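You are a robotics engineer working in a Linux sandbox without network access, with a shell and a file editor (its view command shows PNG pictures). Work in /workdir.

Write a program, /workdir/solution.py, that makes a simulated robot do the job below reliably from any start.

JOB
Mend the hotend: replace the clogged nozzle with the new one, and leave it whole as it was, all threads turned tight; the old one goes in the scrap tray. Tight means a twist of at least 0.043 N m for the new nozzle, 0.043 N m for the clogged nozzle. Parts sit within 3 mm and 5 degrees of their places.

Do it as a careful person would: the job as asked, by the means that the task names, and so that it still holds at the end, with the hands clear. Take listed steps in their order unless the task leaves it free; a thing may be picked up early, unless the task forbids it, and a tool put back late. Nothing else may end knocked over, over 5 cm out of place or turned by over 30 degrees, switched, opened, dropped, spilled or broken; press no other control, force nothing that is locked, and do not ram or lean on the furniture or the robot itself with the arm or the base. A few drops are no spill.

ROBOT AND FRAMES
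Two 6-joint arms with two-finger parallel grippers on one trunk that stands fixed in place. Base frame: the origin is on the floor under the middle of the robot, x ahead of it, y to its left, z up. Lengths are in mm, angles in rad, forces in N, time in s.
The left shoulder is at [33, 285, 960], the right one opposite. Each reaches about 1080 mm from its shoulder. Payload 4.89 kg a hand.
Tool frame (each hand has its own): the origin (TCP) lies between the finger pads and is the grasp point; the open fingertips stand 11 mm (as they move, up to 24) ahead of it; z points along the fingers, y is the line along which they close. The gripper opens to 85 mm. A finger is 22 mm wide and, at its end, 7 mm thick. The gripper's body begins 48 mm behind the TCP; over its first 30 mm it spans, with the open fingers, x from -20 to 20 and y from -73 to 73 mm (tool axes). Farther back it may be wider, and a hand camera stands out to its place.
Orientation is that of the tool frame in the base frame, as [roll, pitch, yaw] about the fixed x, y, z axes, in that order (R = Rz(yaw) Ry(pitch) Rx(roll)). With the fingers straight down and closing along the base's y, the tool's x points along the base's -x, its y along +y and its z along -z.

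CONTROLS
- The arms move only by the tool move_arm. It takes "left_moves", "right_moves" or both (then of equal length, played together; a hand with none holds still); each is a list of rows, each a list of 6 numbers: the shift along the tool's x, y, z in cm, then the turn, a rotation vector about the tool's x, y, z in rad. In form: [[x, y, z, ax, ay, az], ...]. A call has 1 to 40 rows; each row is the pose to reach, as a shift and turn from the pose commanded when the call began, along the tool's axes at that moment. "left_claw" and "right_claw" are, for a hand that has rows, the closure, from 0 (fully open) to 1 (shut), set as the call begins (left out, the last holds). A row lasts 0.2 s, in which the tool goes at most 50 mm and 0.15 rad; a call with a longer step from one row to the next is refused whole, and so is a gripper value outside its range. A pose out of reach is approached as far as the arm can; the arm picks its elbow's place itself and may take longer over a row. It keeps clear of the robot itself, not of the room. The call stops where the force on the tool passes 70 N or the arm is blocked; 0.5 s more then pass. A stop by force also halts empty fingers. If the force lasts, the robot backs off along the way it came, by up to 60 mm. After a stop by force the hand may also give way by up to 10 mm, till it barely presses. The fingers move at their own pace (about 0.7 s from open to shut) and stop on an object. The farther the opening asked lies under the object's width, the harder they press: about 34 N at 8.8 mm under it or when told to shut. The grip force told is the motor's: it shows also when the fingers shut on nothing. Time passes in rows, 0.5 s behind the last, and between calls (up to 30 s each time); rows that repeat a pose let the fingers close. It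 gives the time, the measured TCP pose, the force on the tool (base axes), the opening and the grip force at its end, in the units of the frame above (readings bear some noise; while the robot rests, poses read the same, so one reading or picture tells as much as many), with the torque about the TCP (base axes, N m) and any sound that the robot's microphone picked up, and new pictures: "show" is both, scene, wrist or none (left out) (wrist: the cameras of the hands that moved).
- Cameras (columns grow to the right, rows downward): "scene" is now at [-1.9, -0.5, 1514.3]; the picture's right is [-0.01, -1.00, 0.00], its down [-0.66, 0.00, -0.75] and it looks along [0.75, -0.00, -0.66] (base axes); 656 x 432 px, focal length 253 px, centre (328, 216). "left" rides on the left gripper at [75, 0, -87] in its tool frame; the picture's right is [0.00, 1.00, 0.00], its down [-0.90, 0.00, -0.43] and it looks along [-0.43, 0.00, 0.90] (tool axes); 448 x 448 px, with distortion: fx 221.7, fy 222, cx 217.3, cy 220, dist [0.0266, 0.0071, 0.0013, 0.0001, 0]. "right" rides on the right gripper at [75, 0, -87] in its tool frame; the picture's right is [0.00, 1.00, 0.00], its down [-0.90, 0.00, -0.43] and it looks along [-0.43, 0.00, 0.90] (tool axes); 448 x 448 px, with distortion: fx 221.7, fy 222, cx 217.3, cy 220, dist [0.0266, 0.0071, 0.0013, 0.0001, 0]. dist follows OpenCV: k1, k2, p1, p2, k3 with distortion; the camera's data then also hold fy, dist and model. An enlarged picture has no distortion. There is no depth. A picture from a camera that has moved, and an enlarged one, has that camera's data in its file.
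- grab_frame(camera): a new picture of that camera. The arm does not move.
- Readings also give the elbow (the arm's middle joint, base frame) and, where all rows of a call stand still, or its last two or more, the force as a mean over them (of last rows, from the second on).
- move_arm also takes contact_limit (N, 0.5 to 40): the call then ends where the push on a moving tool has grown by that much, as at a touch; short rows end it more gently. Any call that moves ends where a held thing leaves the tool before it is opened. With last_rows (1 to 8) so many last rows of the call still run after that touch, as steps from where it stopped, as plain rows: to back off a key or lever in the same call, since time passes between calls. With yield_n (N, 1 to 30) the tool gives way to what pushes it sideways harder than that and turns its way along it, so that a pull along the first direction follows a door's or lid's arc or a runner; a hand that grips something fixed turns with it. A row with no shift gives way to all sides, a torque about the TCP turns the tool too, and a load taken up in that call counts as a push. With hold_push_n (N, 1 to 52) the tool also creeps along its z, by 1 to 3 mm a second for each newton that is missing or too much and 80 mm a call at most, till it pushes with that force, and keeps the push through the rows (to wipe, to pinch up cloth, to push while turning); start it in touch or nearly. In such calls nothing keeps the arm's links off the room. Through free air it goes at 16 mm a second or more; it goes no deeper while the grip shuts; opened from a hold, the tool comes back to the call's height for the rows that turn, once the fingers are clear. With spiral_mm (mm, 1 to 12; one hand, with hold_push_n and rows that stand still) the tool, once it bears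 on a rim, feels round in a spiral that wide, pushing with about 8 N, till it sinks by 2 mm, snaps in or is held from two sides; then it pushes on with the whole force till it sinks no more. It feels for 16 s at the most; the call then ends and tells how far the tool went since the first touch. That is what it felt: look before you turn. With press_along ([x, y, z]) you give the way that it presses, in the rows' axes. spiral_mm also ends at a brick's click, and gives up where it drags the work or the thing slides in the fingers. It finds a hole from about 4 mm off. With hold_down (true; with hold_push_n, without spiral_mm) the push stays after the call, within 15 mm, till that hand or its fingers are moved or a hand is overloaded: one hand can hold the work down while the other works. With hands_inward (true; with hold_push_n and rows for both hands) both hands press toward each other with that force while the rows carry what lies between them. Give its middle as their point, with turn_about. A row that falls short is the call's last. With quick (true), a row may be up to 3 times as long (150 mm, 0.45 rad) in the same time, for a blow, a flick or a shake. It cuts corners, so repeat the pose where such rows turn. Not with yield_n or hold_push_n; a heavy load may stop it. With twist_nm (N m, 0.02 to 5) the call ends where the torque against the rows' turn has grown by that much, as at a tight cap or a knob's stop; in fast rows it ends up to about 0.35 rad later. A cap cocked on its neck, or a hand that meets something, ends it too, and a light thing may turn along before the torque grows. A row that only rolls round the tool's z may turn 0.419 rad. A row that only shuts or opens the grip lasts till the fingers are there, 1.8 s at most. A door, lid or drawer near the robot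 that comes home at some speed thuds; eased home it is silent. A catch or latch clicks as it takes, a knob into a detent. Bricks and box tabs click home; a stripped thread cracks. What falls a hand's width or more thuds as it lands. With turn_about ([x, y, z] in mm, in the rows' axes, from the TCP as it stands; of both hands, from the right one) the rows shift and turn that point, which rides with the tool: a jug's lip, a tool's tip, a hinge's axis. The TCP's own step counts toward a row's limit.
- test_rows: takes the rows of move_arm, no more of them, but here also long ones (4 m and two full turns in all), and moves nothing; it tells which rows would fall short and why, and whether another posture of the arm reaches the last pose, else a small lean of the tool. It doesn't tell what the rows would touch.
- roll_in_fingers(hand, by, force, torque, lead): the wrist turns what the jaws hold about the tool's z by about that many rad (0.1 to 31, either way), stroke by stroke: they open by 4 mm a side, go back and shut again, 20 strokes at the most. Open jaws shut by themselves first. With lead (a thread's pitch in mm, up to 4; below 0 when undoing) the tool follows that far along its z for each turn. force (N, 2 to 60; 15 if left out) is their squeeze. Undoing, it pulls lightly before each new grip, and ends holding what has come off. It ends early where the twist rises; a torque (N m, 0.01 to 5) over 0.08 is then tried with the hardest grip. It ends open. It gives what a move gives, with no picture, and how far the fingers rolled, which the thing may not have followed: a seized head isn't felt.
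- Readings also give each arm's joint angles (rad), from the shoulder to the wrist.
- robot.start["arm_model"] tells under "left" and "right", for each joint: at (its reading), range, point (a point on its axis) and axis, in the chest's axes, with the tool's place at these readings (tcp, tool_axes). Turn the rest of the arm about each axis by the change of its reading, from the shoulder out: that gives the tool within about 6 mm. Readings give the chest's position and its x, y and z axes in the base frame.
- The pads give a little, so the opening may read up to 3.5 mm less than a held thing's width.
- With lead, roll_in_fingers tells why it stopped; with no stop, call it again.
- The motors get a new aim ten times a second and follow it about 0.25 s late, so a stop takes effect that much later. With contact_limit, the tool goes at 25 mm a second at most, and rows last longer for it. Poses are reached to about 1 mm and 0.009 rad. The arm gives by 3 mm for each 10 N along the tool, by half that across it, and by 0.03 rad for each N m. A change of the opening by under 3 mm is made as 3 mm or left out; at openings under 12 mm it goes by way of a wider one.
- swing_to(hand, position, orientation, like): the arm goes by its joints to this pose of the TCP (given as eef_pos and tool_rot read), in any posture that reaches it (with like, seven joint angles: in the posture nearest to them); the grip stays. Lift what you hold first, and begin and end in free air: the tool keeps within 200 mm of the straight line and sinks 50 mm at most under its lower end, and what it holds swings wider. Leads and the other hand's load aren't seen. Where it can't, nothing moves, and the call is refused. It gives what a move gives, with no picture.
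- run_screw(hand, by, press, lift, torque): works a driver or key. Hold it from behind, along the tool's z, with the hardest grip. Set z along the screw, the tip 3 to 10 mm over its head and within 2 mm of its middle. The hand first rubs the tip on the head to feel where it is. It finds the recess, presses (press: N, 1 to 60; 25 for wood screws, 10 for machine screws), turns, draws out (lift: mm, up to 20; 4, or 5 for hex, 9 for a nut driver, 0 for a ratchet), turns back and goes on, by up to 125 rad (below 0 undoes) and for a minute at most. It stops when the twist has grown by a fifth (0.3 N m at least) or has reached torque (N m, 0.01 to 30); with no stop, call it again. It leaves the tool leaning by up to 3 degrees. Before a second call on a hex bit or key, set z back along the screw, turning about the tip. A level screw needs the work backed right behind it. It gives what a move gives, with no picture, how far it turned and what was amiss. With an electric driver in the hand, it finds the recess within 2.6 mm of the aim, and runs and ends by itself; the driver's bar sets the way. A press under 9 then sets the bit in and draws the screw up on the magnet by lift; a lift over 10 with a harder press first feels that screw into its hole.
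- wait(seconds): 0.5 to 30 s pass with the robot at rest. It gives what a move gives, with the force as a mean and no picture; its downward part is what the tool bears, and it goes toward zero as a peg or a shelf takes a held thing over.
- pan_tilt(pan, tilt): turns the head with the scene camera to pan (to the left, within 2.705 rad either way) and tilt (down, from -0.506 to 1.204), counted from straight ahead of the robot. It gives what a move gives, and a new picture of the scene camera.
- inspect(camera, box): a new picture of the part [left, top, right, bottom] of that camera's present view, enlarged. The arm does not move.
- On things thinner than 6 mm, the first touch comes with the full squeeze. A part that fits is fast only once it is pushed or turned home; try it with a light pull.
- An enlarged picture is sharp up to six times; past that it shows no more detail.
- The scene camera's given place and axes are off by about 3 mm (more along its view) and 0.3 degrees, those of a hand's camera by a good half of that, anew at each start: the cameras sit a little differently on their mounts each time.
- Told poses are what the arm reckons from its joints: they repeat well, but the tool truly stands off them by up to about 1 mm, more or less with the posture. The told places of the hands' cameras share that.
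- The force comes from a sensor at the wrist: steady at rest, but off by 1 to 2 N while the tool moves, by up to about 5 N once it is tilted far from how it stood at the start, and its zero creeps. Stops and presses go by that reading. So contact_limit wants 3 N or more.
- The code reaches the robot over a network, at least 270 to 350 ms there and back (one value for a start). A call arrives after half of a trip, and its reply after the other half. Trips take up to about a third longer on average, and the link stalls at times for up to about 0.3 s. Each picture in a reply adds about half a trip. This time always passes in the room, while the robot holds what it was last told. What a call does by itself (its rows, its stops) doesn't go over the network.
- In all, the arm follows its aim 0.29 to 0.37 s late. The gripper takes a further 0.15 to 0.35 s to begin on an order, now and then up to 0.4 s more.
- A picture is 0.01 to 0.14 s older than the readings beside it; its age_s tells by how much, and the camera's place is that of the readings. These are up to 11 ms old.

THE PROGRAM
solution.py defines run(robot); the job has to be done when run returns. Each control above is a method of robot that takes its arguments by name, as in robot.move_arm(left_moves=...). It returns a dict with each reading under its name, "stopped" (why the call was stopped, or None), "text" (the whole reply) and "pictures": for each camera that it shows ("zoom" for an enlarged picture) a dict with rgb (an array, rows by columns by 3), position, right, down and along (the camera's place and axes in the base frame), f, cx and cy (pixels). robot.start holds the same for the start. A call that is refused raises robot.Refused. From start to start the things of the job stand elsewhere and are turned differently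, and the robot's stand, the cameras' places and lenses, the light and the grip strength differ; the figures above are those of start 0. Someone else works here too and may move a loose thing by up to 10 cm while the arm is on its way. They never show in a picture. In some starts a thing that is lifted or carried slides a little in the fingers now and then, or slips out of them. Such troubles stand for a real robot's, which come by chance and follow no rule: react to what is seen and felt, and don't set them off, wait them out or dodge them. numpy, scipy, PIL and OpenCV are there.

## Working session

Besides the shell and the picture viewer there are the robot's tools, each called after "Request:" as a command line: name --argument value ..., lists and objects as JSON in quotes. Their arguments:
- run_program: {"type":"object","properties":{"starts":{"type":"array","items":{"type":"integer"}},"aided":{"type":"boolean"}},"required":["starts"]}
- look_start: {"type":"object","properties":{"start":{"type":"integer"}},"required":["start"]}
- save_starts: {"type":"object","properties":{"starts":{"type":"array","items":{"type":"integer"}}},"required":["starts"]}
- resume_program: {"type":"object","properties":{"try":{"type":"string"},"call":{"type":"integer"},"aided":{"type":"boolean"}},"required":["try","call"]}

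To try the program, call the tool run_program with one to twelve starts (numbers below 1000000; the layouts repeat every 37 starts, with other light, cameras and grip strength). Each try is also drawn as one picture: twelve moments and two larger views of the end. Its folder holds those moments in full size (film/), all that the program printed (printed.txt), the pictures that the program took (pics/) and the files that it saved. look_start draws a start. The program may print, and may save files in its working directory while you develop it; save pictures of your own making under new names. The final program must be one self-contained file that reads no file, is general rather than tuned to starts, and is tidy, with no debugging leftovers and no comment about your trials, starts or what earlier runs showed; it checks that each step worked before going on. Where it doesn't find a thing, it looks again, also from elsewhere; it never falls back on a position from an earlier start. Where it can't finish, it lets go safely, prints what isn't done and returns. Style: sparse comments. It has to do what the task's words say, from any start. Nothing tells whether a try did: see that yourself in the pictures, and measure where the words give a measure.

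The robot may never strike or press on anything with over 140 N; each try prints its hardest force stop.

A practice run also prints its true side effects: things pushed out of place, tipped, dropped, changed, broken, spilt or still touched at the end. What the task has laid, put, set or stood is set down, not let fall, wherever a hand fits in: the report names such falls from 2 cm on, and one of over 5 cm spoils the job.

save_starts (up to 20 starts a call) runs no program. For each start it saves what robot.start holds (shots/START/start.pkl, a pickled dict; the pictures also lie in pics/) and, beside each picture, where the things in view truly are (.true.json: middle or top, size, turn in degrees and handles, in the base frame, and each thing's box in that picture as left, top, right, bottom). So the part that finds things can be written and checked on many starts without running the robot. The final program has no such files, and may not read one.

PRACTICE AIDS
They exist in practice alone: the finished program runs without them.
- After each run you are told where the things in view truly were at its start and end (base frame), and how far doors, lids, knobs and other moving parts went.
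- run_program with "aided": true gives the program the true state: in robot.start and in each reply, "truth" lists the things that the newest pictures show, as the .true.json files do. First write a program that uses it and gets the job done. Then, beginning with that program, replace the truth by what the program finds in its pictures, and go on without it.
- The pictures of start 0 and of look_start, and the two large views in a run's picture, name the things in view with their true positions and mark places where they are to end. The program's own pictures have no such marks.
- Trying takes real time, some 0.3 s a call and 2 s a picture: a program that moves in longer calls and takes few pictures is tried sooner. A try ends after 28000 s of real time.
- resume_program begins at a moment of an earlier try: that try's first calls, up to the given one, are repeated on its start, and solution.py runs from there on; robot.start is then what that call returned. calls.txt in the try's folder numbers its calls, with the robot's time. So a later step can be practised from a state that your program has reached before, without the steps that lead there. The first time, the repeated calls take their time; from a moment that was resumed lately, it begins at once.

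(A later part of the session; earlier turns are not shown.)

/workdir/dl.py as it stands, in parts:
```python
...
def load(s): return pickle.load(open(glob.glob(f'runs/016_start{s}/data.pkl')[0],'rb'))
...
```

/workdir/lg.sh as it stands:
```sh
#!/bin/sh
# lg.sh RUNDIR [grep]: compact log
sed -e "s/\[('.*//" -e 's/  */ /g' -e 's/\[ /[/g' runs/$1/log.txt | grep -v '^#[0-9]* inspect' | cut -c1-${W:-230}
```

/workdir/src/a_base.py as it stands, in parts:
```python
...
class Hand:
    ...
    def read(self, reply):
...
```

```bash
cd /workdir && cat src/e_job.py
```

```text
# ---------------------------------------------------------------- the job

PARKED = dict(left=Pose((480, 450, 1020), pointing()), right=Pose((480, -570, 1020), pointing()))
SOCK_HOLD = 5.5
TIGHT = 0.043


def first(pair):
    return pair[0]


class Job:
    def __init__(self, robot):
        self.robot = robot
        self.left, self.right = self.hands = Hand(robot, 'left'), Hand(robot, 'right')
        self.bench = None
        self.scene_error = np.zeros(3)
        self.views = []
        self.loose = dict(new=None, clogged=None)
        self.done = set()

    # Moving

    def obstacles(self, hand, **options):
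        other = self.left if hand is self.right else self.right
        room = self.bench.obstacles(**options) if self.bench else Boxes()
        return room + Boxes((other.pose, other.limits()))

    def move(self, hand, rows, opening=None, **options):
        if hand.follow(rows, opening, **options):
            raise Trouble(f'the {hand.side} arm stopped: {hand.stopped}')

    def shift(self, hand, shift, step=6.0):
        self.move(hand, hand.pose.steps(hand.pose + shift, step, 0.1))

    def travel(self, hand, goal, opening=None):
        rows = route(hand, self.obstacles(hand), goal, opening or hand.opening)
        if rows is None:
            raise Trouble(f'no free way for the {hand.side} arm')
        self.move(hand, rows, opening)

    def park(self, hand):
        if hand.pose.apart(PARKED[hand.side])[0] > 10:
            self.travel(hand, PARKED[hand.side])

    def approach(self, hand, goal):
        """Go the last, short way to a pose, stopping at anything that is met."""
        self.move(hand, hand.pose.steps(goal, 4, 0.03) + [goal], contact_limit=7)
        hand.settle(goal)

    def lower(self, hand, goal):
        """Come straight down until something bears at about the goal."""
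        self.approach(hand, goal + UP * 8)
        for _ in range(2):
            if hand.touch(goal.p - UP * 5 - hand.pose.p) and hand.pose.p[2] < goal.p[2] + 4.5:
                return
        raise Trouble('nothing bears where it should')

    # Looking

    def picture(self, hand, point, radius, without=''):
        view = hand.picture(point, radius)
        view.screens += self.bench.things(without)
        return view

    def face(self, hand, point, distance, along=-UP, without=''):
        """Bring the hand's camera to see a point from about that distance and direction."""
        obstacles, things = self.obstacles(hand), self.bench.things(without)
        out, options = bearing(point - hand.linkage.base), []
        for way, tilt, roll in box(range(-60, 61, 20), range(0, 61, 12), range(-160, 161, 20)) * DEG:
            R = pointing(out + way, tilt, roll)
            miss = np.linalg.norm(R @ hand.mount.R[:, 2] - unit(along))
            pose = Pose(point - R @ (hand.mount @ (UP * distance)), R)
            if miss < 0.8 and (q := hand.linkage.joints(pose)) is not None:
                options.append((miss + 0.08 * abs(q - hand.q).max(), pose))
        for _, pose in sorted(options, key=first):
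            seen = not things.hide(pose @ hand.mount.p, point + box((-5, 5), (-5, 5), [2])).any()
            if seen and clearance(obstacles, pose, hand.limits()) > 22 and (rows := route(hand, obstacles, pose, hand.opening)):
                return self.move(hand, rows)
        raise Trouble('there is no place to look from')

    def scene(self, picture):
        view = View(picture)
        view.place = view.place + self.scene_error
        return view

    def scene_views(self):
        wide = self.scene(self.robot.grab_frame(camera='scene')['pictures']['scene'])
        window = wide.window(self.bench.hotend.p + X * 20, 200)
        return [wide, self.scene(self.robot.inspect(camera='scene', box=window)['pictures']['zoom'])]

    def overview(self, hand):
        middle = self.bench.hotend.p + (30, 40 * hand.linkage.sign, 0)
        self.face(hand, middle, 370, (0.15, -0.5 * hand.linkage.sign, -1), 'hotend sock nozzle tray')
        return hand.picture(middle, 330)

    def calibrate(self, hand):
        """Find where the hand's camera truly sits, from the sight of its own open fingers."""
        views = [hand.picture(hand.pose @ (4, side * 44, 3), 18) for side in (1, -1)]
        for view in views:
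            view.screens = Boxes((hand.pose, [((-30, 30), y, (-60, 30)) for y in ((50, 80), (-80, -50))]))
        x, share = fit(views, pads(hand.opening), lambda x: hand.pose @ Pose(x, np.eye(3)), (0, 0, 0), (3, 3, 3), 5)
        if share < 0.8:
            return False
        hand.mount_error = hand.mount_error - x
        return True

    def chart(self, views):
        bench = self.bench
        bench.tray = None
        for view in views:
            view.screens += bench.things()
        bench.tray = find_tray(views[1:], bench.hotend.p + X * 50, 270)
        for view in views:
            view.screens += bench.things('hotend sock nozzle')
        bench.carve(views)
        self.views = views[1:]

    def survey(self):
        """Look over the whole table afresh."""
        for hand in self.hands:
            self.park(hand)
        views = self.scene_views() + [self.overview(self.left)]
        self.park(self.left)
        self.chart(views + [self.overview(self.right)])

    def upright_over(self, point, yaw):
        """The right hand pointing down at a point, turned by yaw or half a turn more."""
        poses = [Pose(point, pointing(yaw + half)) for half in (0, np.pi)]
        options = [(abs(q[5]), pose) for pose in poses if (q := self.right.linkage.joints(pose)) is not None]
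        if not options:
            raise Trouble('it is out of reach')
        return min(options, key=first)[1]

    def find_bench(self):
        for hand in self.hands:
            self.travel(hand, PARKED[hand.side], WIDEST)
        for pan, tilt in ((0, 0.74), (-0.5, 0.74), (0.5, 0.74), (0, 0.95), (0, 0.55)):
            wide = View(self.robot.pan_tilt(pan=pan, tilt=tilt)['pictures']['scene'])
            if hotend := find_hotend(wide):
                break
        else:
            raise Trouble('the hotend is not in sight')
        sight = hotend.p - wide.place.p
        self.robot.pan_tilt(pan=float(bearing(sight)), tilt=float(np.arctan2(-sight[2], np.hypot(*sight[:2]))))
        self.bench, self.scene_error = Bench(hotend), np.zeros(3)
        bench, views = self.bench, self.scene_views()
        seen, _ = refine(views[1:], DRESSED, find_hotend(views[1]) or hotend, (10, 10, 0), (0, 0, 0.3), 8)
        bench.hotend, bench.sock = seen, seen + UP * SOCK_TOP
        bench.carve(views)
        overviews = []
        for hand in self.hands:
            view, before = self.overview(hand), hand.mount_error
            view_tool = hand.pose
            if not self.calibrate(hand):
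                self.face(hand, bench.spots(seen.p)[0], 240)
                if not self.calibrate(hand):
                    raise Trouble(f'the {hand.side} camera does not show the fingers')
            view.place = view.place + view_tool.R @ (hand.mount_error - before)
            overviews.append(view)
            if hand is self.left:
                self.park(hand)
        bench.carve(views + overviews)
        self.measure_hotend(overviews[-1])
        self.scene_error = bench.hotend.p - seen.p
        for view in views:
            view.place = view.place + self.scene_error
        self.chart(views + overviews)

    def measure_hotend(self, overview):
        """Place the hotend from close by, from three sides so that the camera's errors cancel."""
        bench, hand, views = self.bench, self.right, []
        sock = refine([overview], DRESSED, bench.hotend, (10, 10, 1), (0, 0, 0.3), 10)[0] + UP * SOCK_TOP
        for yaw in (2.1, -2.1, 0):
            self.travel(hand, Pose(sock.p + UP * 48, pointing(bearing(sock.p - hand.linkage.base) * bool(yaw) + yaw)))
            views.append(hand.picture(sock.p - UP * 10, 32))
            sock, share = refine(views, SOCK, sock, 5, (0, 0, 0.2), 5)
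        if share < 0.5:
            raise Trouble('the sock on the hotend is not made out')
        bench.hotend, bench.sock = sock - UP * SOCK_TOP, sock

    def spot_nozzle(self, kind):
        """A close look at a loose nozzle; searches for it if it is not where it was."""
        for search in range(5):
            if search == 1:
                self.survey()
            elif search:
                point = self.bench.hotend.p + heading(search * 2.1 + 1) * 110
                hand = self.hand_for(point)
                self.face(hand, point, 300, (0.1, 0, -1), 'hotend sock nozzle tray')
                self.views = [self.picture(hand, point, 220)]
            found = [pair for view in self.views for pair in nozzle_candidates(view, kind, self.bench.level)]
            guesses = [pose for score, pose in sorted(found, key=first, reverse=True) if score > 1.1]
            tried = []
            for guess in [self.loose[kind]] + guesses:
                if guess and len(tried) < 3 and all(guess.apart(other)[0] > 40 for other in tried):
                    tried.append(guess)
                    hand = self.hand_for(guess.p)
                    self.face(hand, guess.p, 230)
                    if nozzle := self.nozzle_near(hand, kind, guess, 45) or self.nozzle_near(hand, kind, guess, 150):
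                        return nozzle
            self.loose[kind] = None
        raise Trouble(f'the {kind} nozzle is not to be found')

    def hand_for(self, point):
        hand = self.left if np.linalg.norm((point - self.right.linkage.base)[:2]) > 1000 else self.right
        self.park(self.left if hand is self.right else self.right)
        return hand

    def nozzle_near(self, hand, kind, guess, radius):
        bench, view = self.bench, self.picture(hand, guess @ (UP * 6), radius)
        for score, pose in sorted(nozzle_candidates(view, kind, bench.floor(guess.p)), key=first, reverse=True)[:2]:
            if score > 1.0:
                pose, _ = fit_nozzle([view], kind, pose, bench.floor(pose.p))
                pose, share = fit_nozzle([view], kind, pose, bench.floor(pose.p))
                if share > 0.65:
                    self.loose[kind] = pose
                    return pose
        return None

    # Taking and putting down

    def set_down(self, hand, places, accept=lambda place: True):
        """Carry the load to the first of the places, poses on some floor, that the hand can serve, and let go."""
        obstacles, load = self.obstacles(hand), hand.load
        for margin, place, rest in itertools.product((10, 4), places, load.rests):
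            goal = place @ rest
            if (workable(hand, obstacles, goal, load.release, place.p[2], margin) and accept(place)
                    and (rows := route(hand, obstacles, goal + UP * 35, hand.opening))):
                self.move(hand, rows)
                self.lower(hand, goal)
                self.move(hand, [hand.pose + UP * 0.5] * 4, load.release)
                hand.load = None
                self.shift(hand, UP * 45)
                return place
        raise Trouble('there is no place to put it down')

    def pinches(self, hand, nozzle, choices):
        """Those of the pinches that the hand has room for, the roomy ones first."""
        floor = self.bench.floor(nozzle.p)
        obstacles = self.obstacles(hand, clear_of=nozzle @ box([0], [0], (-6, 6, 20)))
        for margin, pinch in itertools.product((6, 3, 1.2), choices):
            pose = pinch_pose(pinch, nozzle, floor)
            if pose and workable(hand, obstacles, pose, pinch.opening, floor, margin):
                yield pinch

    def pinch(self, hand, kind, nozzle, pinch):
        """Take a lying nozzle. Gives its pose in the tool frame, or None if it was not there any more."""
        floor = self.bench.floor(nozzle.p)
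        self.park(self.left if hand is self.right else self.right)
        self.travel(hand, pinch_pose(pinch, nozzle, floor) + UP * 38, 40)
        seen = self.nozzle_near(hand, kind, nozzle, 32)
        if not seen or seen.apart(nozzle)[0] > 5 or seen.apart(nozzle)[1] > 0.2:
            return None
        goal = pinch_pose(pinch, seen, floor) or pinch_pose(pinch, nozzle, floor)
        hand.grip(pinch.opening)
        self.lower(hand, goal - UP)
        hand.line(hand.pose + UP)
        width = hand.grip(0)
        if not (3 < width < 7.5 if pinch.along else 11 < width < 14.5):
            hand.grip(pinch.opening)
            raise Trouble(f'the {kind} nozzle was not taken')
        held = hand.pose.inverse() @ seen
        corners = held @ box((-6.5, 6.5), (-6.5, 6.5), (TIP_END, TUBE_END))
        rest = Pose([*seen.p[:2], floor], turn(UP, bearing(seen.R[:, 2]))).inverse() @ hand.pose
        hand.load = Load(np.column_stack([corners.min(0), corners.max(0)]), [rest], pinch.opening)
        self.shift(hand, UP * 40)
        return held

    def take_any_way(self, kind, nozzle):
        """Take a lying nozzle with whichever hand and pinch there is room for. Gives the hand."""
        for hand in (self.right, self.left):
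            if pinch := next(self.pinches(hand, nozzle, FOR_CARRYING), None):
                return self.pinch(hand, kind, nozzle, pinch) and hand
        raise Trouble(f'the fingers have no room at the {kind} nozzle')

    def lay_out(self, hand, kind):
        """Lay a held nozzle on the open table, if possible so that it can be taken for insertion."""
        bench = self.bench
        spots = bench.spots(bench.hotend.p + (-100, -30 if hand is self.right else 60, 0), [bench.sock.p])
        out = bearing(bench.hotend.p - self.right.linkage.base)

        def nozzle_at(place):
            return lying([*(place.p + UP * COLLAR_RADIUS), bearing(place.R[:, 0]), 0])

        def handy(place):
            return all(next(self.pinches(self.right, nozzle_at(place @ Pose((0, 0, 0), turn(UP, a))), FOR_INSERTION[:1]), None)
                       for a in (-0.2, 0.2))

        places = [Pose(spot, turn(UP, out + a * DEG)) for spot in spots for a in (-40, 40, -65, 65)]
        try:
            place = self.set_down(hand, places, handy)
        except Trouble:
            if hand.stopped:
                raise
            place = self.set_down(hand, [Pose(spot, turn(UP, a)) for spot in spots for a in np.arange(0, 6.2, 0.35)])
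        self.loose[kind] = nozzle_at(place)

    def sock_in_hand(self, guess):
        hand = self.right
        pose, share = refine([hand.picture(hand.pose @ guess.p, 30)], SOCK, hand.pose @ guess, (3, 3, 2), (0.05, 0.05, 0.02))
        if share < 0.5:
            raise Trouble('the sock is not in the fingers')
        return hand.pose.inverse() @ pose

    def lift_sock(self, squeeze):
        """Take the sock by its sides and lift it. Gives its pose in the tool frame."""
        hand, sock = self.right, self.bench.sock
        self.approach(hand, self.upright_over(sock.p + UP * SOCK_HOLD, bearing(sock.R[:, 0])))
        if not 18 < hand.grip(squeeze) < SOCK_WIDTH + 2:
            hand.grip(45)
            raise Trouble('the sock was not taken')
        held = hand.pose.inverse() @ sock
        rest = Pose(UP * (SOCK_HEIGHT + SOCK_HOLD), pointing())
        hand.load, self.bench.sock = Load(((-12, 12), (-14, 14), (0, SOCK_HEIGHT + SOCK_HOLD)), [rest], 45), None
        self.shift(hand, UP * 36, 4)
        return self.sock_in_hand(held)

    def put_sock_aside(self):
        bench, hand = self.bench, self.right
        shun = [pose.p for pose in self.loose.values() if pose]
        places = [Pose(spot, np.eye(3)) for spot in bench.spots(bench.hotend.p + (-100, -110, 0), shun)]
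        bench.sock = self.set_down(hand, places) + UP * SOCK_HEIGHT

    def sock_near(self, point, radius):
        view = self.picture(self.right, point - UP * 10, radius, 'sock')
        share, pose = max(sock_candidates(view, self.bench.level), key=first, default=(0, None))
        return pose if share > 0.7 else None

    def spot_sock(self):
        """Bring the right hand over the loose sock."""
        bench, hand = self.bench, self.right
        for search in range(6):
            if bench.sock:
                self.travel(hand, self.upright_over(bench.sock.p + UP * 48, bearing(bench.sock.R[:, 0])), 45)
                last, bench.sock = bench.sock, self.sock_near(bench.sock.p, 35)
                if bench.sock and bench.sock.apart(last)[0] < 8 and abs(bench.sock.R[:, 0] @ last.R[:, 0]) > 0.97:
                    return
                if not bench.sock:
                    self.face(hand, last.p, 260)
                    bench.sock = self.sock_near(last.p, 160)
            else:
                self.survey()
                found = [pair for view in self.views for pair in sock_candidates(view, bench.level)]
                bench.sock = max(found, key=first, default=(0, None))[1]
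        raise Trouble('the sock is not to be found')

    # The steps

    def take_sock_off(self):
        bench, hand = self.bench, self.right
        found = [pair for view in self.views for pair in nozzle_candidates(view, 'new', bench.level)]
        self.loose['new'] = max(found, key=first, default=(0, None))[1]
        self.travel(hand, self.upright_over(bench.sock.p + UP * 48, bearing(bench.sock.R[:, 0])), 45)
        self.lift_sock(24)
        self.put_sock_aside()

    def grip_collar(self, height):
        """Set the open fingers round the collar of a nozzle in the block, their tips that high over the block."""
        hand, hotend = self.right, self.bench.hotend
        goal = self.upright_over(hotend.p + UP * (BLOCK_TOP + height + fingertip(0)), bearing(hotend.R[:, 0]))
        self.travel(hand, goal + UP * 32, 26)
        self.approach(hand, goal)

    def unscrew(self):
        hand = self.right
        self.grip_collar(1.7)
        for force in (25, 25, 45, 60):
            if 'come off' in hand.roll(by=-31, force=force, lead=-1):
                break
        else:
            raise Trouble('the clogged nozzle does not come off')
        hand.grip(0)
        rests = []
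        for tilt, roll in itertools.product((50, 40, 30, 15), (np.pi, 0)):
            R = pointing(0, tilt * DEG, roll)
            rests.append(Pose(-R[:, 2] * [29, 0, 47.5] + UP * 2 * abs(R[2, 0]), R))
        hand.load, self.bench.seated = Load(((-7, 7), (-7, 7), (8, 48)), rests, 24), False
        self.shift(hand, UP * 36, 4)

    def spot_tray(self, hand):
        bench = self.bench
        for _ in range(3):
            if not bench.tray:
                self.survey()
                continue
            last, bench.tray = bench.tray, None
            self.face(hand, last.p + UP * TRAY_RIM, 280)
            bench.tray = find_tray([self.picture(hand, last.p, 190)], last.p, 120)
            if bench.tray and bench.tray.apart(last)[0] < 30:
                return
        raise Trouble('the scrap tray is not to be found')

    def scrap(self):
        bench, hand = self.bench, self.right
        self.spot_tray(hand)
        out = bearing(bench.tray.p - hand.linkage.base)
        places = [Pose(bench.tray @ (x, y, TRAY_FLOOR), turn(UP, out + a * DEG))
                  for x, y in ((0, 0), (18, 0), (-18, 0), (0, 10), (0, -10)) for a in (20, -20, 0, 45, -45, 75, -75)]
        place = self.set_down(hand, places)
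        self.loose['clogged'] = lying([*place.p + UP * COLLAR_RADIUS, bearing(place.R[:, 0]), 0])
        self.face(hand, place.p + UP * 8, 200)
        self.nozzle_near(hand, 'clogged', self.loose['clogged'], 70)

    def fetch_new(self):
        """Get the new nozzle into the right hand, leaning for insertion. Gives its pose in the tool frame."""
        for _ in range(6):
            nozzle = self.spot_nozzle('new')
            if pinch := next(self.pinches(self.right, nozzle, FOR_INSERTION), None):
                if held := self.pinch(self.right, 'new', nozzle, pinch):
                    return held
            elif hand := self.take_any_way('new', nozzle):
                self.lay_out(hand, 'new')
        raise Trouble('the new nozzle cannot be taken')

    def sight_nozzle(self, held):
        """Measure the held nozzle against the block, from the hand's own camera and from the side."""
        bench, hand = self.bench, self.right
        middle = (hand.pose @ held.p + bench.hotend.p + UP * 50) / 2
        own, side = hand.picture(middle, 40), self.left.picture(middle, 45)
        side.screens += hand.boxes()
        hotend, _ = refine([own], COLUMN, bench.hotend, 0.7, 0, 2)
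        seen, share = refine([side], COLUMN, hotend, 2, 0, 4)
        side.place = side.place + (hotend.p - seen.p)
        pose = hand.pose @ held
        pose, share = refine([own, side], NOZZLES['new'], pose, 3, (0.1, 0.1, 0))
        if share < 0.5:
            raise Trouble('the new nozzle is not seen in the fingers')
        return hotend.p + UP * BLOCK_TOP, hand.pose.inverse() @ pose

    def insert(self):
        bench, hand = self.bench, self.right
        held = self.fetch_new()
        bore = bench.hotend.p + UP * BLOCK_TOP
        way = bearing(bore - hand.linkage.base) + 10 * DEG

        def tube_at(height):
            R = pointing(way, 45 * DEG)
            axis = R @ held.R[:, 2]
            R = Rotation.from_rotvec(np.cross(axis, -UP)).as_matrix() @ R
            return Pose(bore + UP * height - R @ (held @ (UP * TUBE_END)), R)

        self.travel(hand, tube_at(30))
        self.approach(hand, tube_at(12))
        self.face(self.left, bore + UP * 10, 190, heading(way - 105 * DEG) - UP * 0.45, 'nozzle')
        for _ in range(5):
            bore, held = self.sight_nozzle(held)
            offset, lean = hand.pose.apart(tube_at(12))
            if offset > 3 or lean > 0.06:
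                self.approach(hand, tube_at(12))
                continue
            self.approach(hand, tube_at(2.5))
            hand.touch(tube_at(-11.5).p - hand.pose.p, step=2)
            if hand.pose.p[2] < tube_at(-7).p[2]:
                break
            self.approach(hand, tube_at(12))
        else:
            raise Trouble('the new nozzle does not find the bore')
        self.move(hand, [hand.pose] * 4, 22)
        hand.load, self.loose['new'] = None, None
        self.shift(hand, -hand.pose.R[:, 2] * 45)
        bench.seated = True
        self.park(self.left)

    def nozzle_height(self):
        """How far the new nozzle's collar stands over the block; None if it is not standing there."""
        bench, hand = self.bench, self.right
        guess = Pose(bench.hotend.p + UP * (BLOCK_TOP + COLLAR_HALF + 2), pointing())
        pose, share = refine([hand.picture(guess.p, 25)], NOZZLES['new'][:2], guess, (0.5, 0.5, 4), (0.03, 0.03, 0))
        return pose.p[2] - COLLAR_HALF - bench.level - BLOCK_TOP if share > 0.5 else None

    def tighten(self):
        hand = self.right
        self.grip_collar(5.8)
        for _ in range(4):
            if 'twist' in hand.roll(by=31, force=20, lead=1, torque=0.1):
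                break
        else:
            raise Trouble('the new nozzle does not come tight')
        hand.grip(0)
        rest = hand.torque[2]
        hand.line(hand.pose @ Pose((0, 0, 0), turn(UP, 0.05)))
        twist = hand.torque[2] - rest
        self.move(hand, [hand.pose] * 3, 26)
        self.shift(hand, UP * 36)
        self.nozzle_height()
        if twist < TIGHT * 1.5:
            raise Trouble('the new nozzle is not tight')

    def put_sock_on(self):
        bench, hand = self.bench, self.right
        self.spot_sock()
        held = self.lift_sock(21)
        seat = bench.hotend + UP * SOCK_TOP
        self.travel(hand, self.upright_over(seat.p + UP * (SOCK_HOLD + 42), bearing(seat.R[:, 0])))
        held = self.sock_in_hand(held)
        goal = self.upright_over(seat.p, bearing(seat.R[:, 0]))
        goal = goal - goal.R @ (held.p * [1, 0, 1])
        self.approach(hand, goal + UP * 28)
        hand.touch(-UP * 22, step=2)
        hand.follow([hand.pose] * 12, hold_push_n=25, spiral_mm=4)
        self.move(hand, [hand.pose] * 4, 45)
        hand.load, bench.sock = None, seat
        self.shift(hand, UP * 43)
        refine([hand.picture(seat.p - UP * 10, 32)], SOCK, seat, (1, 1, 4), 0.05)

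    def run(self):
        for step in (self.find_bench, self.take_sock_off, self.unscrew, self.scrap, self.insert, self.tighten, self.put_sock_on):
            step()
        for hand in self.hands:
            self.park(hand)


def run(robot):
    Job(robot).run()
```

```bash
cd /workdir; ls runs | tail -5; ls runs/018_start0 runs/018_start0/pics | head -120 | tr '\n' ' '; cat mont.py dl.py tv.py
```

```text
016_start29
016_start36
016_start6
017_start0
018_start0
runs/018_start0: calls.txt film film.png fit_006.jpg fit_008.jpg fit_009.jpg fit_010.jpg fit_013.jpg fit_014.jpg fit_015.jpg fit_017.jpg fit_019.jpg fit_021.jpg fit_029.jpg fit_048.jpg fit_061.jpg fit_063.jpg fit_079.jpg fit_081.jpg fit_097.jpg fit_098.jpg fit_115.jpg fit_117.jpg fit_121.jpg log.txt pics printed.txt solution.py  runs/018_start0/pics: 000_left.json 000_left.png 000_right.json 000_right.png 000_scene.json 000_scene.png 004_scene.json 004_scene.png 005_scene.json 005_scene.png 006_scene.json 006_scene.png 007_zoom.json 007_zoom.png 010_zoom.json 010_zoom.png 011_zoom.json 011_zoom.png 012_zoom.json 012_zoom.png 017_zoom.json 017_zoom.png 018_zoom.json 018_zoom.png 019_zoom.json 019_zoom.png 021_zoom.json 021_zoom.png 025_zoom.json 025_zoom.png 028_zoom.json 028_zoom.png 038_zoom.json 038_zoom.png 064_zoom.json 064_zoom.png 077_zoom.json 077_zoom.png 079_zoom.json 079_zoom.png 082_zoom.json 082_zoom.png 100_zoom.json 100_zoom.png 102_zoom.json 102_zoom.png 120_zoom.json 120_zoom.png 121_zoom.json 121_zoom.png 142_zoom.json 142_zoom.png 144_zoom.json 144_zoom.png 148_zoom.json 148_zoom.png import sys,glob
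from PIL import Image, ImageDraw
def mont(files,out,cols=4,size=None):
    ims=[Image.open(f).convert('RGB') for f in files]
    if size: ims=[i.resize((size,int(i.height*size/i.width)),Image.LANCZOS) for i in ims]
    w=max(i.width for i in ims);h=max(i.height for i in ims)
    rows=(len(ims)+cols-1)//cols
    M=Image.new('RGB',(w*min(cols,len(ims)),h*rows))
    for k,(i,f) in enumerate(zip(ims,files)):
        ImageDraw.Draw(i).text((3,3),'/'.join(f.split('/')[-3::2]),fill=(255,255,0))
        M.paste(i,(w*(k%cols),h*(k//cols)))
    M.save(out)
if __name__=='__main__':
    mont(sys.argv[4:],sys.argv[1],int(sys.argv[2]),int(sys.argv[3]) or None)
import pickle,glob,numpy as np
from PIL import Image,ImageDraw
def load(s): return pickle.load(open(glob.glob(f'runs/016_start{s}/data.pkl')[0],'rb'))
S=[1,13,27,36,21,20,29,6,10,26,12,2]
def sheet(ims,out,cols,w,labels=None):
    ims=[Image.fromarray(np.ascontiguousarray(i)) for i in ims]
    if w: ims=[i.resize((w,int(i.height*w/i.width)),Image.LANCZOS) for i in ims]
    W=max(i.width for i in ims);H=max(i.height for i in ims)
    M=Image.new('RGB',(W*cols,H*((len(ims)+cols-1)//cols)))
    for k,i in enumerate(ims):
        if labels: ImageDraw.Draw(i).text((3,3),str(labels[k]),fill=(255,255,0))
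        M.paste(i,(W*(k%cols),H*(k//cols)))
    M.save(out)
import numpy as np,cv2
from dl import *
exec(open('src/a_base.py').read()); exec(open('src/b_see.py').read()); exec(open('src/c_things.py').read())
np.set_printoptions(precision=2,suppress=True,linewidth=170)
def mk(d,err=None):
    v=View(dict(rgb=d['rgb'],position=d['p'],right=d['R'][:,0],down=d['R'][:,1],along=d['R'][:,2],f=d['f'],cx=d['c'][0],cy=d['c'][1]))
    v.rgb=d['rgb']
    if d['tool'] is not None:
        v.tool=Pose(*d['tool']); v.opening=d['opening']
        v.screens=Boxes((v.tool,hand_limits(v.opening)[:11]))
        if err is not None: v.place=v.place+v.tool.R@err
    return v
def draw(v,model,pose,im=None,col=(0,255,255),z=1):
    if im is None: im=cv2.resize(v.rgb,None,fx=z,fy=z,interpolation=cv2.INTER_CUBIC)
    for c,_ in model:
        h=cv2.convexHull(((v.project(pose@c)+0.5)*z-0.5).astype(np.float32))
        cv2.polylines(im,[(h*16).astype(np.int32)],True,col,1,cv2.LINE_AA,4)
    return im
```

```bash
cd /workdir && W=200 ./lg.sh 018_start0 | tail -75
```

```text
#70 286 R pinch<take_any_way<fetch_new [857. 28.2 764.4] F [0.1 -0.1 0.2] tz 0.01 o 27.3 0.0 
#71 288 R grip<pinch<take_any_way [857. 28.2 764.4] F [0.5 -0.3 0.1] tz 0.01 o 12.8 33.3 
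#72 291 R shift<pinch<take_any_way [856.1 28.2 804.6] F [0.2 -0.2 -0.4] tz -0.01 o 12.8 33.2 
#73 296 R set_down<lay_out<fetch_new [703.2 -43.3 798.9] F [-0.4 0.2 0.3] tz 0.02 o 12.8 33.9 
#74 298 R approach<lower<set_down [702.6 -43.1 772.1] F [0.6 -0.3 0.1] tz 0.02 o 12.8 34.1 
#75 301 R touch<lower<set_down [702.6 -42.8 764.4] F [0.2 0.1 1.1] tz 0.01 o 12.8 34.0 ['TOUCH'] 
#76 303 R set_down<lay_out<fetch_new [702.6 -42.8 764.4] F [0.1 0.2 0.2] tz 0.01 o 27.3 0.1 
#77 306 R shift<set_down<lay_out [703.3 -43.2 809.8] F [0.2 0.1 -0.8] tz -0.01 o 27.3 0.0 
#78 309 R face<spot_nozzle<fetch_new [695.2 -71.4 865.5] F [0.8 0.1 -0.6] tz 0.04 o 27.3 0.0 
 fit nozzle_near<spot_nozzle [79] [701.3 -45.8 746.5] moved [-0.8 0.2 -0.1] turn 4.2 share 0.94
 fit nozzle_near<spot_nozzle [79] [701.3 -45.8 746.5] moved [-0. 0. -0.1] turn 2.6 share 0.94
#80 319 R travel<pinch<fetch_new [691.8 -43.2 803.2] F [0.2 1.9 0.7] tz -0.25 o 40.3 0.0 
 fit nozzle_near<pinch [81] [702.1 -45. 746.5] moved [-0.5 0.1 -0.1] turn 4.1 share 0.96
 fit nozzle_near<pinch [81] [702.1 -45. 746.5] moved [-0. 0. -0.1] turn 2.2 share 0.96
#82 321 R grip<pinch<fetch_new [691.9 -43.2 803.2] F [0.1 1.5 0.5] tz -0.21 o 27.3 0.0 
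#83 324 R approach<lower<pinch [693.9 -43.1 773.4] F [-0.7 1.4 0.7] tz -0.19 o 27.3 0.0 
#84 326 R settle<approach<lower [692.7 -43.2 772.4] F [-0.3 1.5 0.8] tz -0.2 o 27.3 0.2 
#85 327 R settle<approach<lower [693.8 -42.3 773.5] F [-0.8 1.4 0.4] tz -0.18 o 27.3 0.1 
#86 328 R settle<approach<lower [692.6 -43.2 772.5] F [-0.6 1.3 0.1] tz -0.18 o 27.3 0.1 
#87 331 R touch<lower<pinch [693.4 -43.1 764.4] F [-0.3 1.7 0.8] tz -0.21 o 27.3 0.1 ['TOUCH'] 
#88 332 R pinch<fetch_new<insert [693.4 -43. 765.2] F [-0.4 1.6 0.3] tz -0.21 o 27.3 0.1 
#89 334 R grip<pinch<fetch_new [693.5 -43. 765.2] F [-0.2 1.5 0.4] tz -0.2 o 12.8 34.2 
#90 337 R shift<pinch<fetch_new [693.4 -43.3 805.5] F [-0.5 1.5 0. ] tz -0.21 o 12.8 34.1 
#91 344 R travel<insert [808.2 -63. 875.4] F [0.9 0.9 0.2] tz -0.05 o 12.8 33.6 
#92 346 R approach<insert [808.3 -63.1 858.6] F [0.8 1.1 0.2] tz -0.08 o 12.8 33.9 
#93 347 R settle<approach<insert [807.5 -63.6 857.8] F [1.2 0.9 0. ] tz -0.03 o 12.8 33.7 
#94 349 R settle<approach<insert [807.5 -63.6 858.9] F [0.6 0.7 0.3] tz -0.06 o 12.8 34.4 
#95 350 R settle<approach<insert [807.3 -63.7 857.7] F [0.8 0.6 0.6] tz -0.03 o 12.8 34.1 
#96 355 L face<insert [786.1 1. 872.2] F [0.4 0. 0.7] tz -0.04 o 85.3 0.1 
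 fit sight_nozzle<insert [97] [822.6 -52.9 740.1] moved [-0.1 -0.2 0. ] turn 0.0 share 0.83
 fit sight_nozzle<insert [98] [822.8 -51.3 739.3] moved [0.2 1.7 -0.8] turn 0.0 share 0.77
 fit sight_nozzle<insert [97, 98] [822.2 -53.4 848.6] moved [-0. -0.4 0.6] turn 1.8 share 0.89
#99 358 R approach<insert [808.1 -63.1 848. ] F [1. 0.8 0.2] tz -0.03 o 12.8 33.8 
#100 360 R settle<approach<insert [807.4 -63.1 847.8] F [1. 1.2 0.6] tz -0.06 o 12.8 34.0 
#101 361 R settle<approach<insert [807.2 -64.1 846.9] F [0.7 1.6 -0.1] tz -0.12 o 12.8 33.7 
#102 363 R settle<approach<insert [808.5 -63. 848. ] F [-0.1 1.1 -0.1] tz -0.13 o 12.8 33.1 
#103 365 R touch<insert [807.1 -63.8 833.3] F [1.1 1.4 0.4] tz -0.07 o 12.8 34.1 
#104 368 R insert [807.1 -63.7 833.3] F [1. 1. 0.7] tz -0.06 o 21.6 0.1 
#105 370 R shift<insert [781.8 -82. 865.9] F [1. 1.9 0.6] tz -0.15 o 21.6 0.1 
#106 376 L travel<park<insert [479.9 451. 1017.8] F [1.3 -0.1 0.3] tz -0.01 o 85.3 0.1 
#107 380 R travel<grip_collar<tighten [822.3 -52.7 871.8] F [-0.4 -0.3 -0.3] tz 0.01 o 25.6 0.1 
#108 383 R approach<grip_collar<tighten [822.5 -52.6 839.6] F [-0.1 0.4 0.2] tz 0.03 o 25.6 0.2 
#109 447 R roll<tighten [823.1 -51.8 837. ] F [-0.5 -0.1 0. ] tz 0.01 o 19.5 0.0 ['fingers rolled: 18.151', 'strokes: 7'] 
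#110 494 R roll<tighten [823. -51.9 835.4] F [-0.6 0.4 -0.2] tz 0.01 o 19.5 0.0 ['fingers rolled: 7.226', 'strokes: 5', 'stopped: the twist at the wrist rose to the torque asked for'] 
#111 496 R grip<tighten [823.1 -51.9 835.4] F [-0.2 0.6 0. ] tz 0.0 o 12.8 33.9 
#112 497 R tighten [823.1 -51.9 835.4] F [-0.2 -0.1 0.7] tz 0.17 o 12.8 34.0 
#113 499 R tighten [823.1 -51.9 835.4] F [-0.4 -0.1 0.4] tz 0.02 o 25.6 0.0 
#114 502 R shift<tighten [823. -51.6 871.6] F [-0.3 0. 0. ] tz 0.0 o 25.6 0.1 
 fit nozzle_height<tighten [115] [822.6 -52.7 815.7] moved [-0.1 0.1 -0.7] turn 0.5 share 0.64
#116 506 R travel<spot_sock<put_sock_on [724. -169.1 808.1] F [-0.8 -0.3 0.2] tz 0.01 o 44.7 0.1 
 fit sock_candidates<sock_near [117] [724.3 -169.4 760.6] moved [0. -0. -0.1] turn 0.1 share 1.0
#118 510 R approach<lift_sock<put_sock_on [724. -169.2 766.1] F [-0.6 0.2 0.7] tz 0.04 o 44.7 0.0 
#119 512 R grip<lift_sock<put_sock_on [724. -169.2 766.2] F [-0.3 0.2 0.7] tz 0.03 o 22.1 3.3 
#120 515 R shift<lift_sock<put_sock_on [724.5 -169.5 801.8] F [0.4 -0.7 -0.4] tz 0.01 o 22.1 3.3 
 fit sock_in_hand<lift_sock [121] [724.8 -169.7 796.2] moved [0. 0. 0.] turn 0.0 share 0.0
!! TROUBLE ('the sock is not in the fingers',) sock_in_hand<lift_sock<put_sock_on
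Traceback (most recent call last):
 File "solution.py", line 1286, in run
 try: _run(_SPY[0])
 ~~~~^^^^^^^^^
 File "solution.py", line 1223, in run
 Job(robot).run()
 ~~~~~~~~~~~~~~^^
 File "solution.py", line 1217, in run
 step()
 ~~~~^^
 File "solution.py", line 1201, in put_sock_on
 held = self.lift_sock(21)
 File "solution.py", line 1025, in lift_sock
 return self.sock_in_hand(held)
 ~~~~~~~~~~~~~~~~~^^^^^^
 File "solution.py", line 1011, in sock_in_hand
 raise Trouble('the sock is not in the fingers')
<run_path>.Trouble: the sock is not in the fingers
```

```bash
cd /workdir && R=runs/018_start0; python3 mont.py /tmp/m.png 3 420 $R/pics/038_zoom.png $R/pics/064_zoom.png $R/pics/148_zoom.png $R/fit_097.jpg $R/fit_098.jpg $R/fit_115.jpg
```

```text
(no output)
```

View /tmp/m.png

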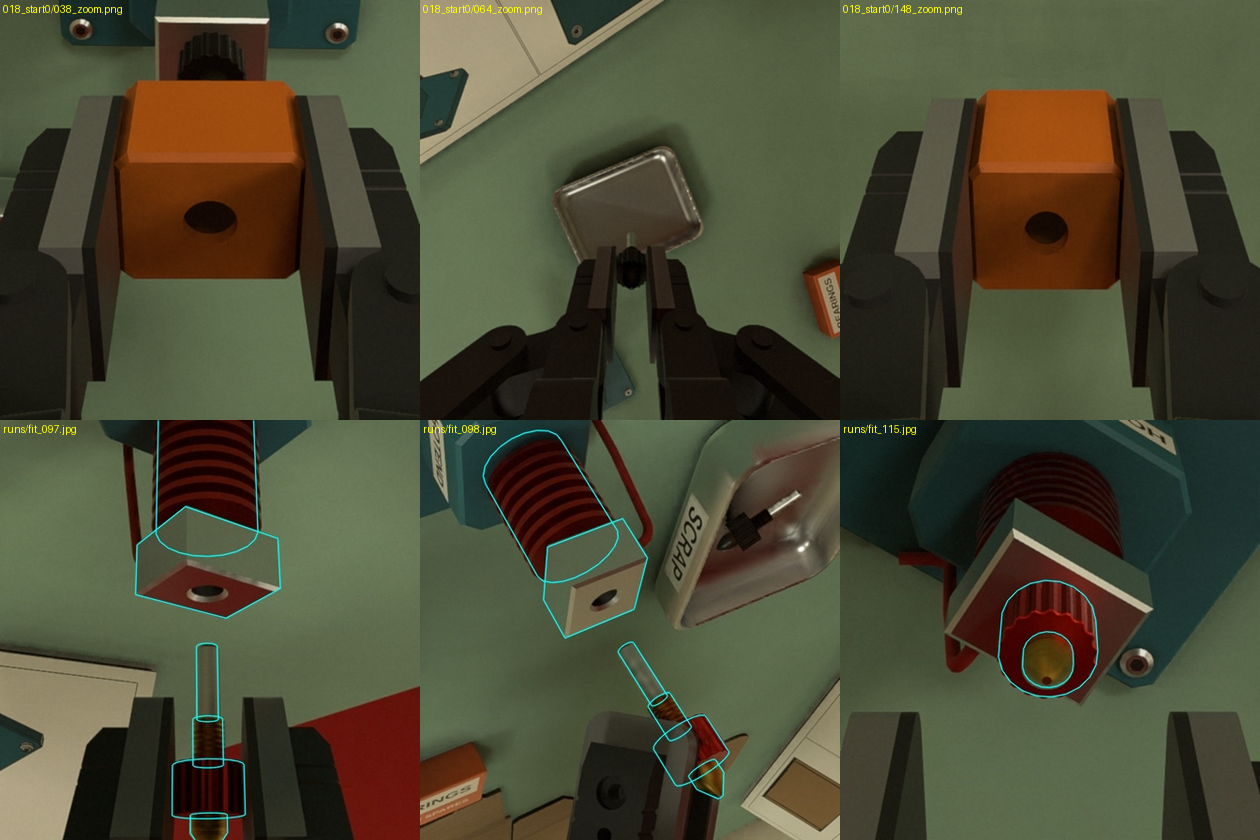

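```bash
cd /workdir && grep -E "^#(2[0-9]|3[0-9]|11[5-9]|12[01]) " runs/018_start0/log.txt | cut -c1-260; grep -n "" runs/018_start0/calls.txt | sed -n '138,152p' | cut -c1-160
```

```text
#20 48 R travel<measure_hotend<find_bench [823.1 -52.2 870.8] F [0.1 0.1 0. ] tz 0.0 o 85.3 0.1  
#21 inspect right measure_hotend<find_bench [('new no', [859.0, 36.0, 746.0]), ('silico', [823.0, -52.0, 811.0]), ('clogge', [823.0, -52.0, 807.0]), ('scrap ', [943.0, -156.0, 751.0])] 
#22 51 R travel<take_sock_off [821.9 -52.7 868.8] F [ 0.2  0.1 -0.3] tz -0.01 o 45.1 0.1  
#23 55 R approach<lift_sock<take_sock_off [823.4 -52.5 827.2] F [0.  0.4 0.3] tz 0.02 o 45.1 0.1  
#24 56 R settle<approach<lift_sock [822.2 -53.6 827.3] F [ 0.6  0.2 -0.1] tz 0.0 o 45.1 0.1  
#25 58 R settle<approach<lift_sock [823.2 -52.6 827.4] F [0.5 0.2 0.1] tz 0.0 o 45.1 0.1  
#26 59 R settle<approach<lift_sock [822.3 -52.4 826.4] F [0.  0.  0.1] tz 0.0 o 45.1 0.1  
#27 61 R grip<lift_sock<take_sock_off [822.2 -52.1 826.5] F [ 0.2  2.  -0.6] tz -0.01 o 27.3 8.1 ['heard: pop'] 
#28 64 R shift<lift_sock<take_sock_off [822.2 -52.3 863. ] F [ 0.1  0.4 -0.7] tz -0.01 o 27.3 7.8  
#29 inspect right sock_in_hand<lift_sock<take_sock_off [('new no', [859.0, 36.0, 746.0]), ('silico', [823.0, -52.0, 848.0]), ('clogge', [823.0, -52.0, 807.0]), ('scrap ', [943.0, -156.0, 751.0])] 
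#30 69 R set_down<put_sock_aside<take_sock_off [ 723.9 -168.2  801. ] F [-0.6  0.1 -0.7] tz 0.0 o 27.3 8.0  
#31 72 R approach<lower<set_down [ 723.3 -168.3  774.5] F [0.2 0.3 0.1] tz 0.02 o 27.3 8.1  
#32 73 R settle<approach<lower [ 723.2 -169.4  773.5] F [0.4 0.5 0. ] tz 0.02 o 27.3 8.5  
#33 74 R settle<approach<lower [ 724.5 -168.6  774.3] F [-0.2  0.8 -0.1] tz 0.0 o 27.3 7.9  
#34 76 R settle<approach<lower [ 723.6 -168.5  774.3] F [ 0.2  0.7 -0.3] tz 0.0 o 27.3 7.9  
#35 78 R touch<lower<set_down [ 723.4 -168.5  765.4] F [0.1 0.8 0.4] tz 0.01 o 27.3 7.7 ['TOUCH'] 
#36 80 R set_down<put_sock_aside<take_sock_off [ 723.4 -168.5  765.4] F [ 0.1  0.4 -0.2] tz 0.01 o 44.7 0.0  
#37 83 R shift<set_down<put_sock_aside [ 723.5 -168.7  811.5] F [-0.2  0.2 -0.4] tz -0.01 o 44.7 0.1  
#38 87 R travel<grip_collar<unscrew [821.5 -52.6 867.6] F [-0.3  0.5 -0.1] tz 0.0 o 25.6 0.0  
#39 90 R approach<grip_collar<unscrew [823.3 -52.9 835.8] F [ 0.1  0.1 -0.1] tz 0.02 o 25.6 0.0  
#115 inspect right nozzle_height<tighten [('new no', [823.0, -52.0, 807.0]), ('silico', [724.0, -169.0, 750.0]), ('scrap ', [943.0, -156.0, 751.0])] 
#116 506 R travel<spot_sock<put_sock_on [ 724.  -169.1  808.1] F [-0.8 -0.3  0.2] tz 0.01 o 44.7 0.1  
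#117 inspect right sock_near<spot_sock<put_sock_on [('new no', [823.0, -52.0, 807.0]), ('silico', [724.0, -169.0, 750.0]), ('scrap ', [943.0, -156.0, 751.0])] 
#118 510 R approach<lift_sock<put_sock_on [ 724.  -169.2  766.1] F [-0.6  0.2  0.7] tz 0.04 o 44.7 0.0  
#119 512 R grip<lift_sock<put_sock_on [ 724.  -169.2  766.2] F [-0.3  0.2  0.7] tz 0.03 o 22.1 3.3  
#120 515 R shift<lift_sock<put_sock_on [ 724.5 -169.5  801.8] F [ 0.4 -0.7 -0.4] tz 0.01 o 22.1 3.3  
#121 inspect right sock_in_hand<lift_sock<put_sock_on [('new no', [823.0, -52.0, 807.0]), ('silico', [727.0, -169.0, 786.0]), ('scrap ', [943.0, -156.0, 751.0])] 
```

```bash
cd /workdir && cat > rp.py <<'EOF'
# offline: load pictures of a run
import json,numpy as np,cv2,glob
from PIL import Image
exec(open('src/a_base.py').read()); exec(open('src/b_see.py').read()); exec(open('src/c_things.py').read())
np.set_printoptions(precision=2,suppress=True,linewidth=170)
def pic(run,name):
    j=json.load(open(f'runs/{run}/pics/{name}.json')); rgb=np.array(Image.open(f'runs/{run}/pics/{name}.png').convert('RGB'))
    return j,rgb
EOF
python3 -c "
from rp import *
print(pic('018_start0','077_zoom')[0])"; R=runs/018_start0; python3 mont.py /tmp/m.png 2 448 $R/pics/077_zoom.png $R/pics/079_zoom.png
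```

```text
{'position': [935.0, -128.7, 950.5], 'right': [0.5671, -0.8121, 0.1373], 'down': [-0.8226, -0.5669, 0.0446], 'along': [0.0417, -0.1383, -0.9895], 'f': 647.0, 'cx': 224.9, 'cy': 244.4, 'age_s': 0.088}
```

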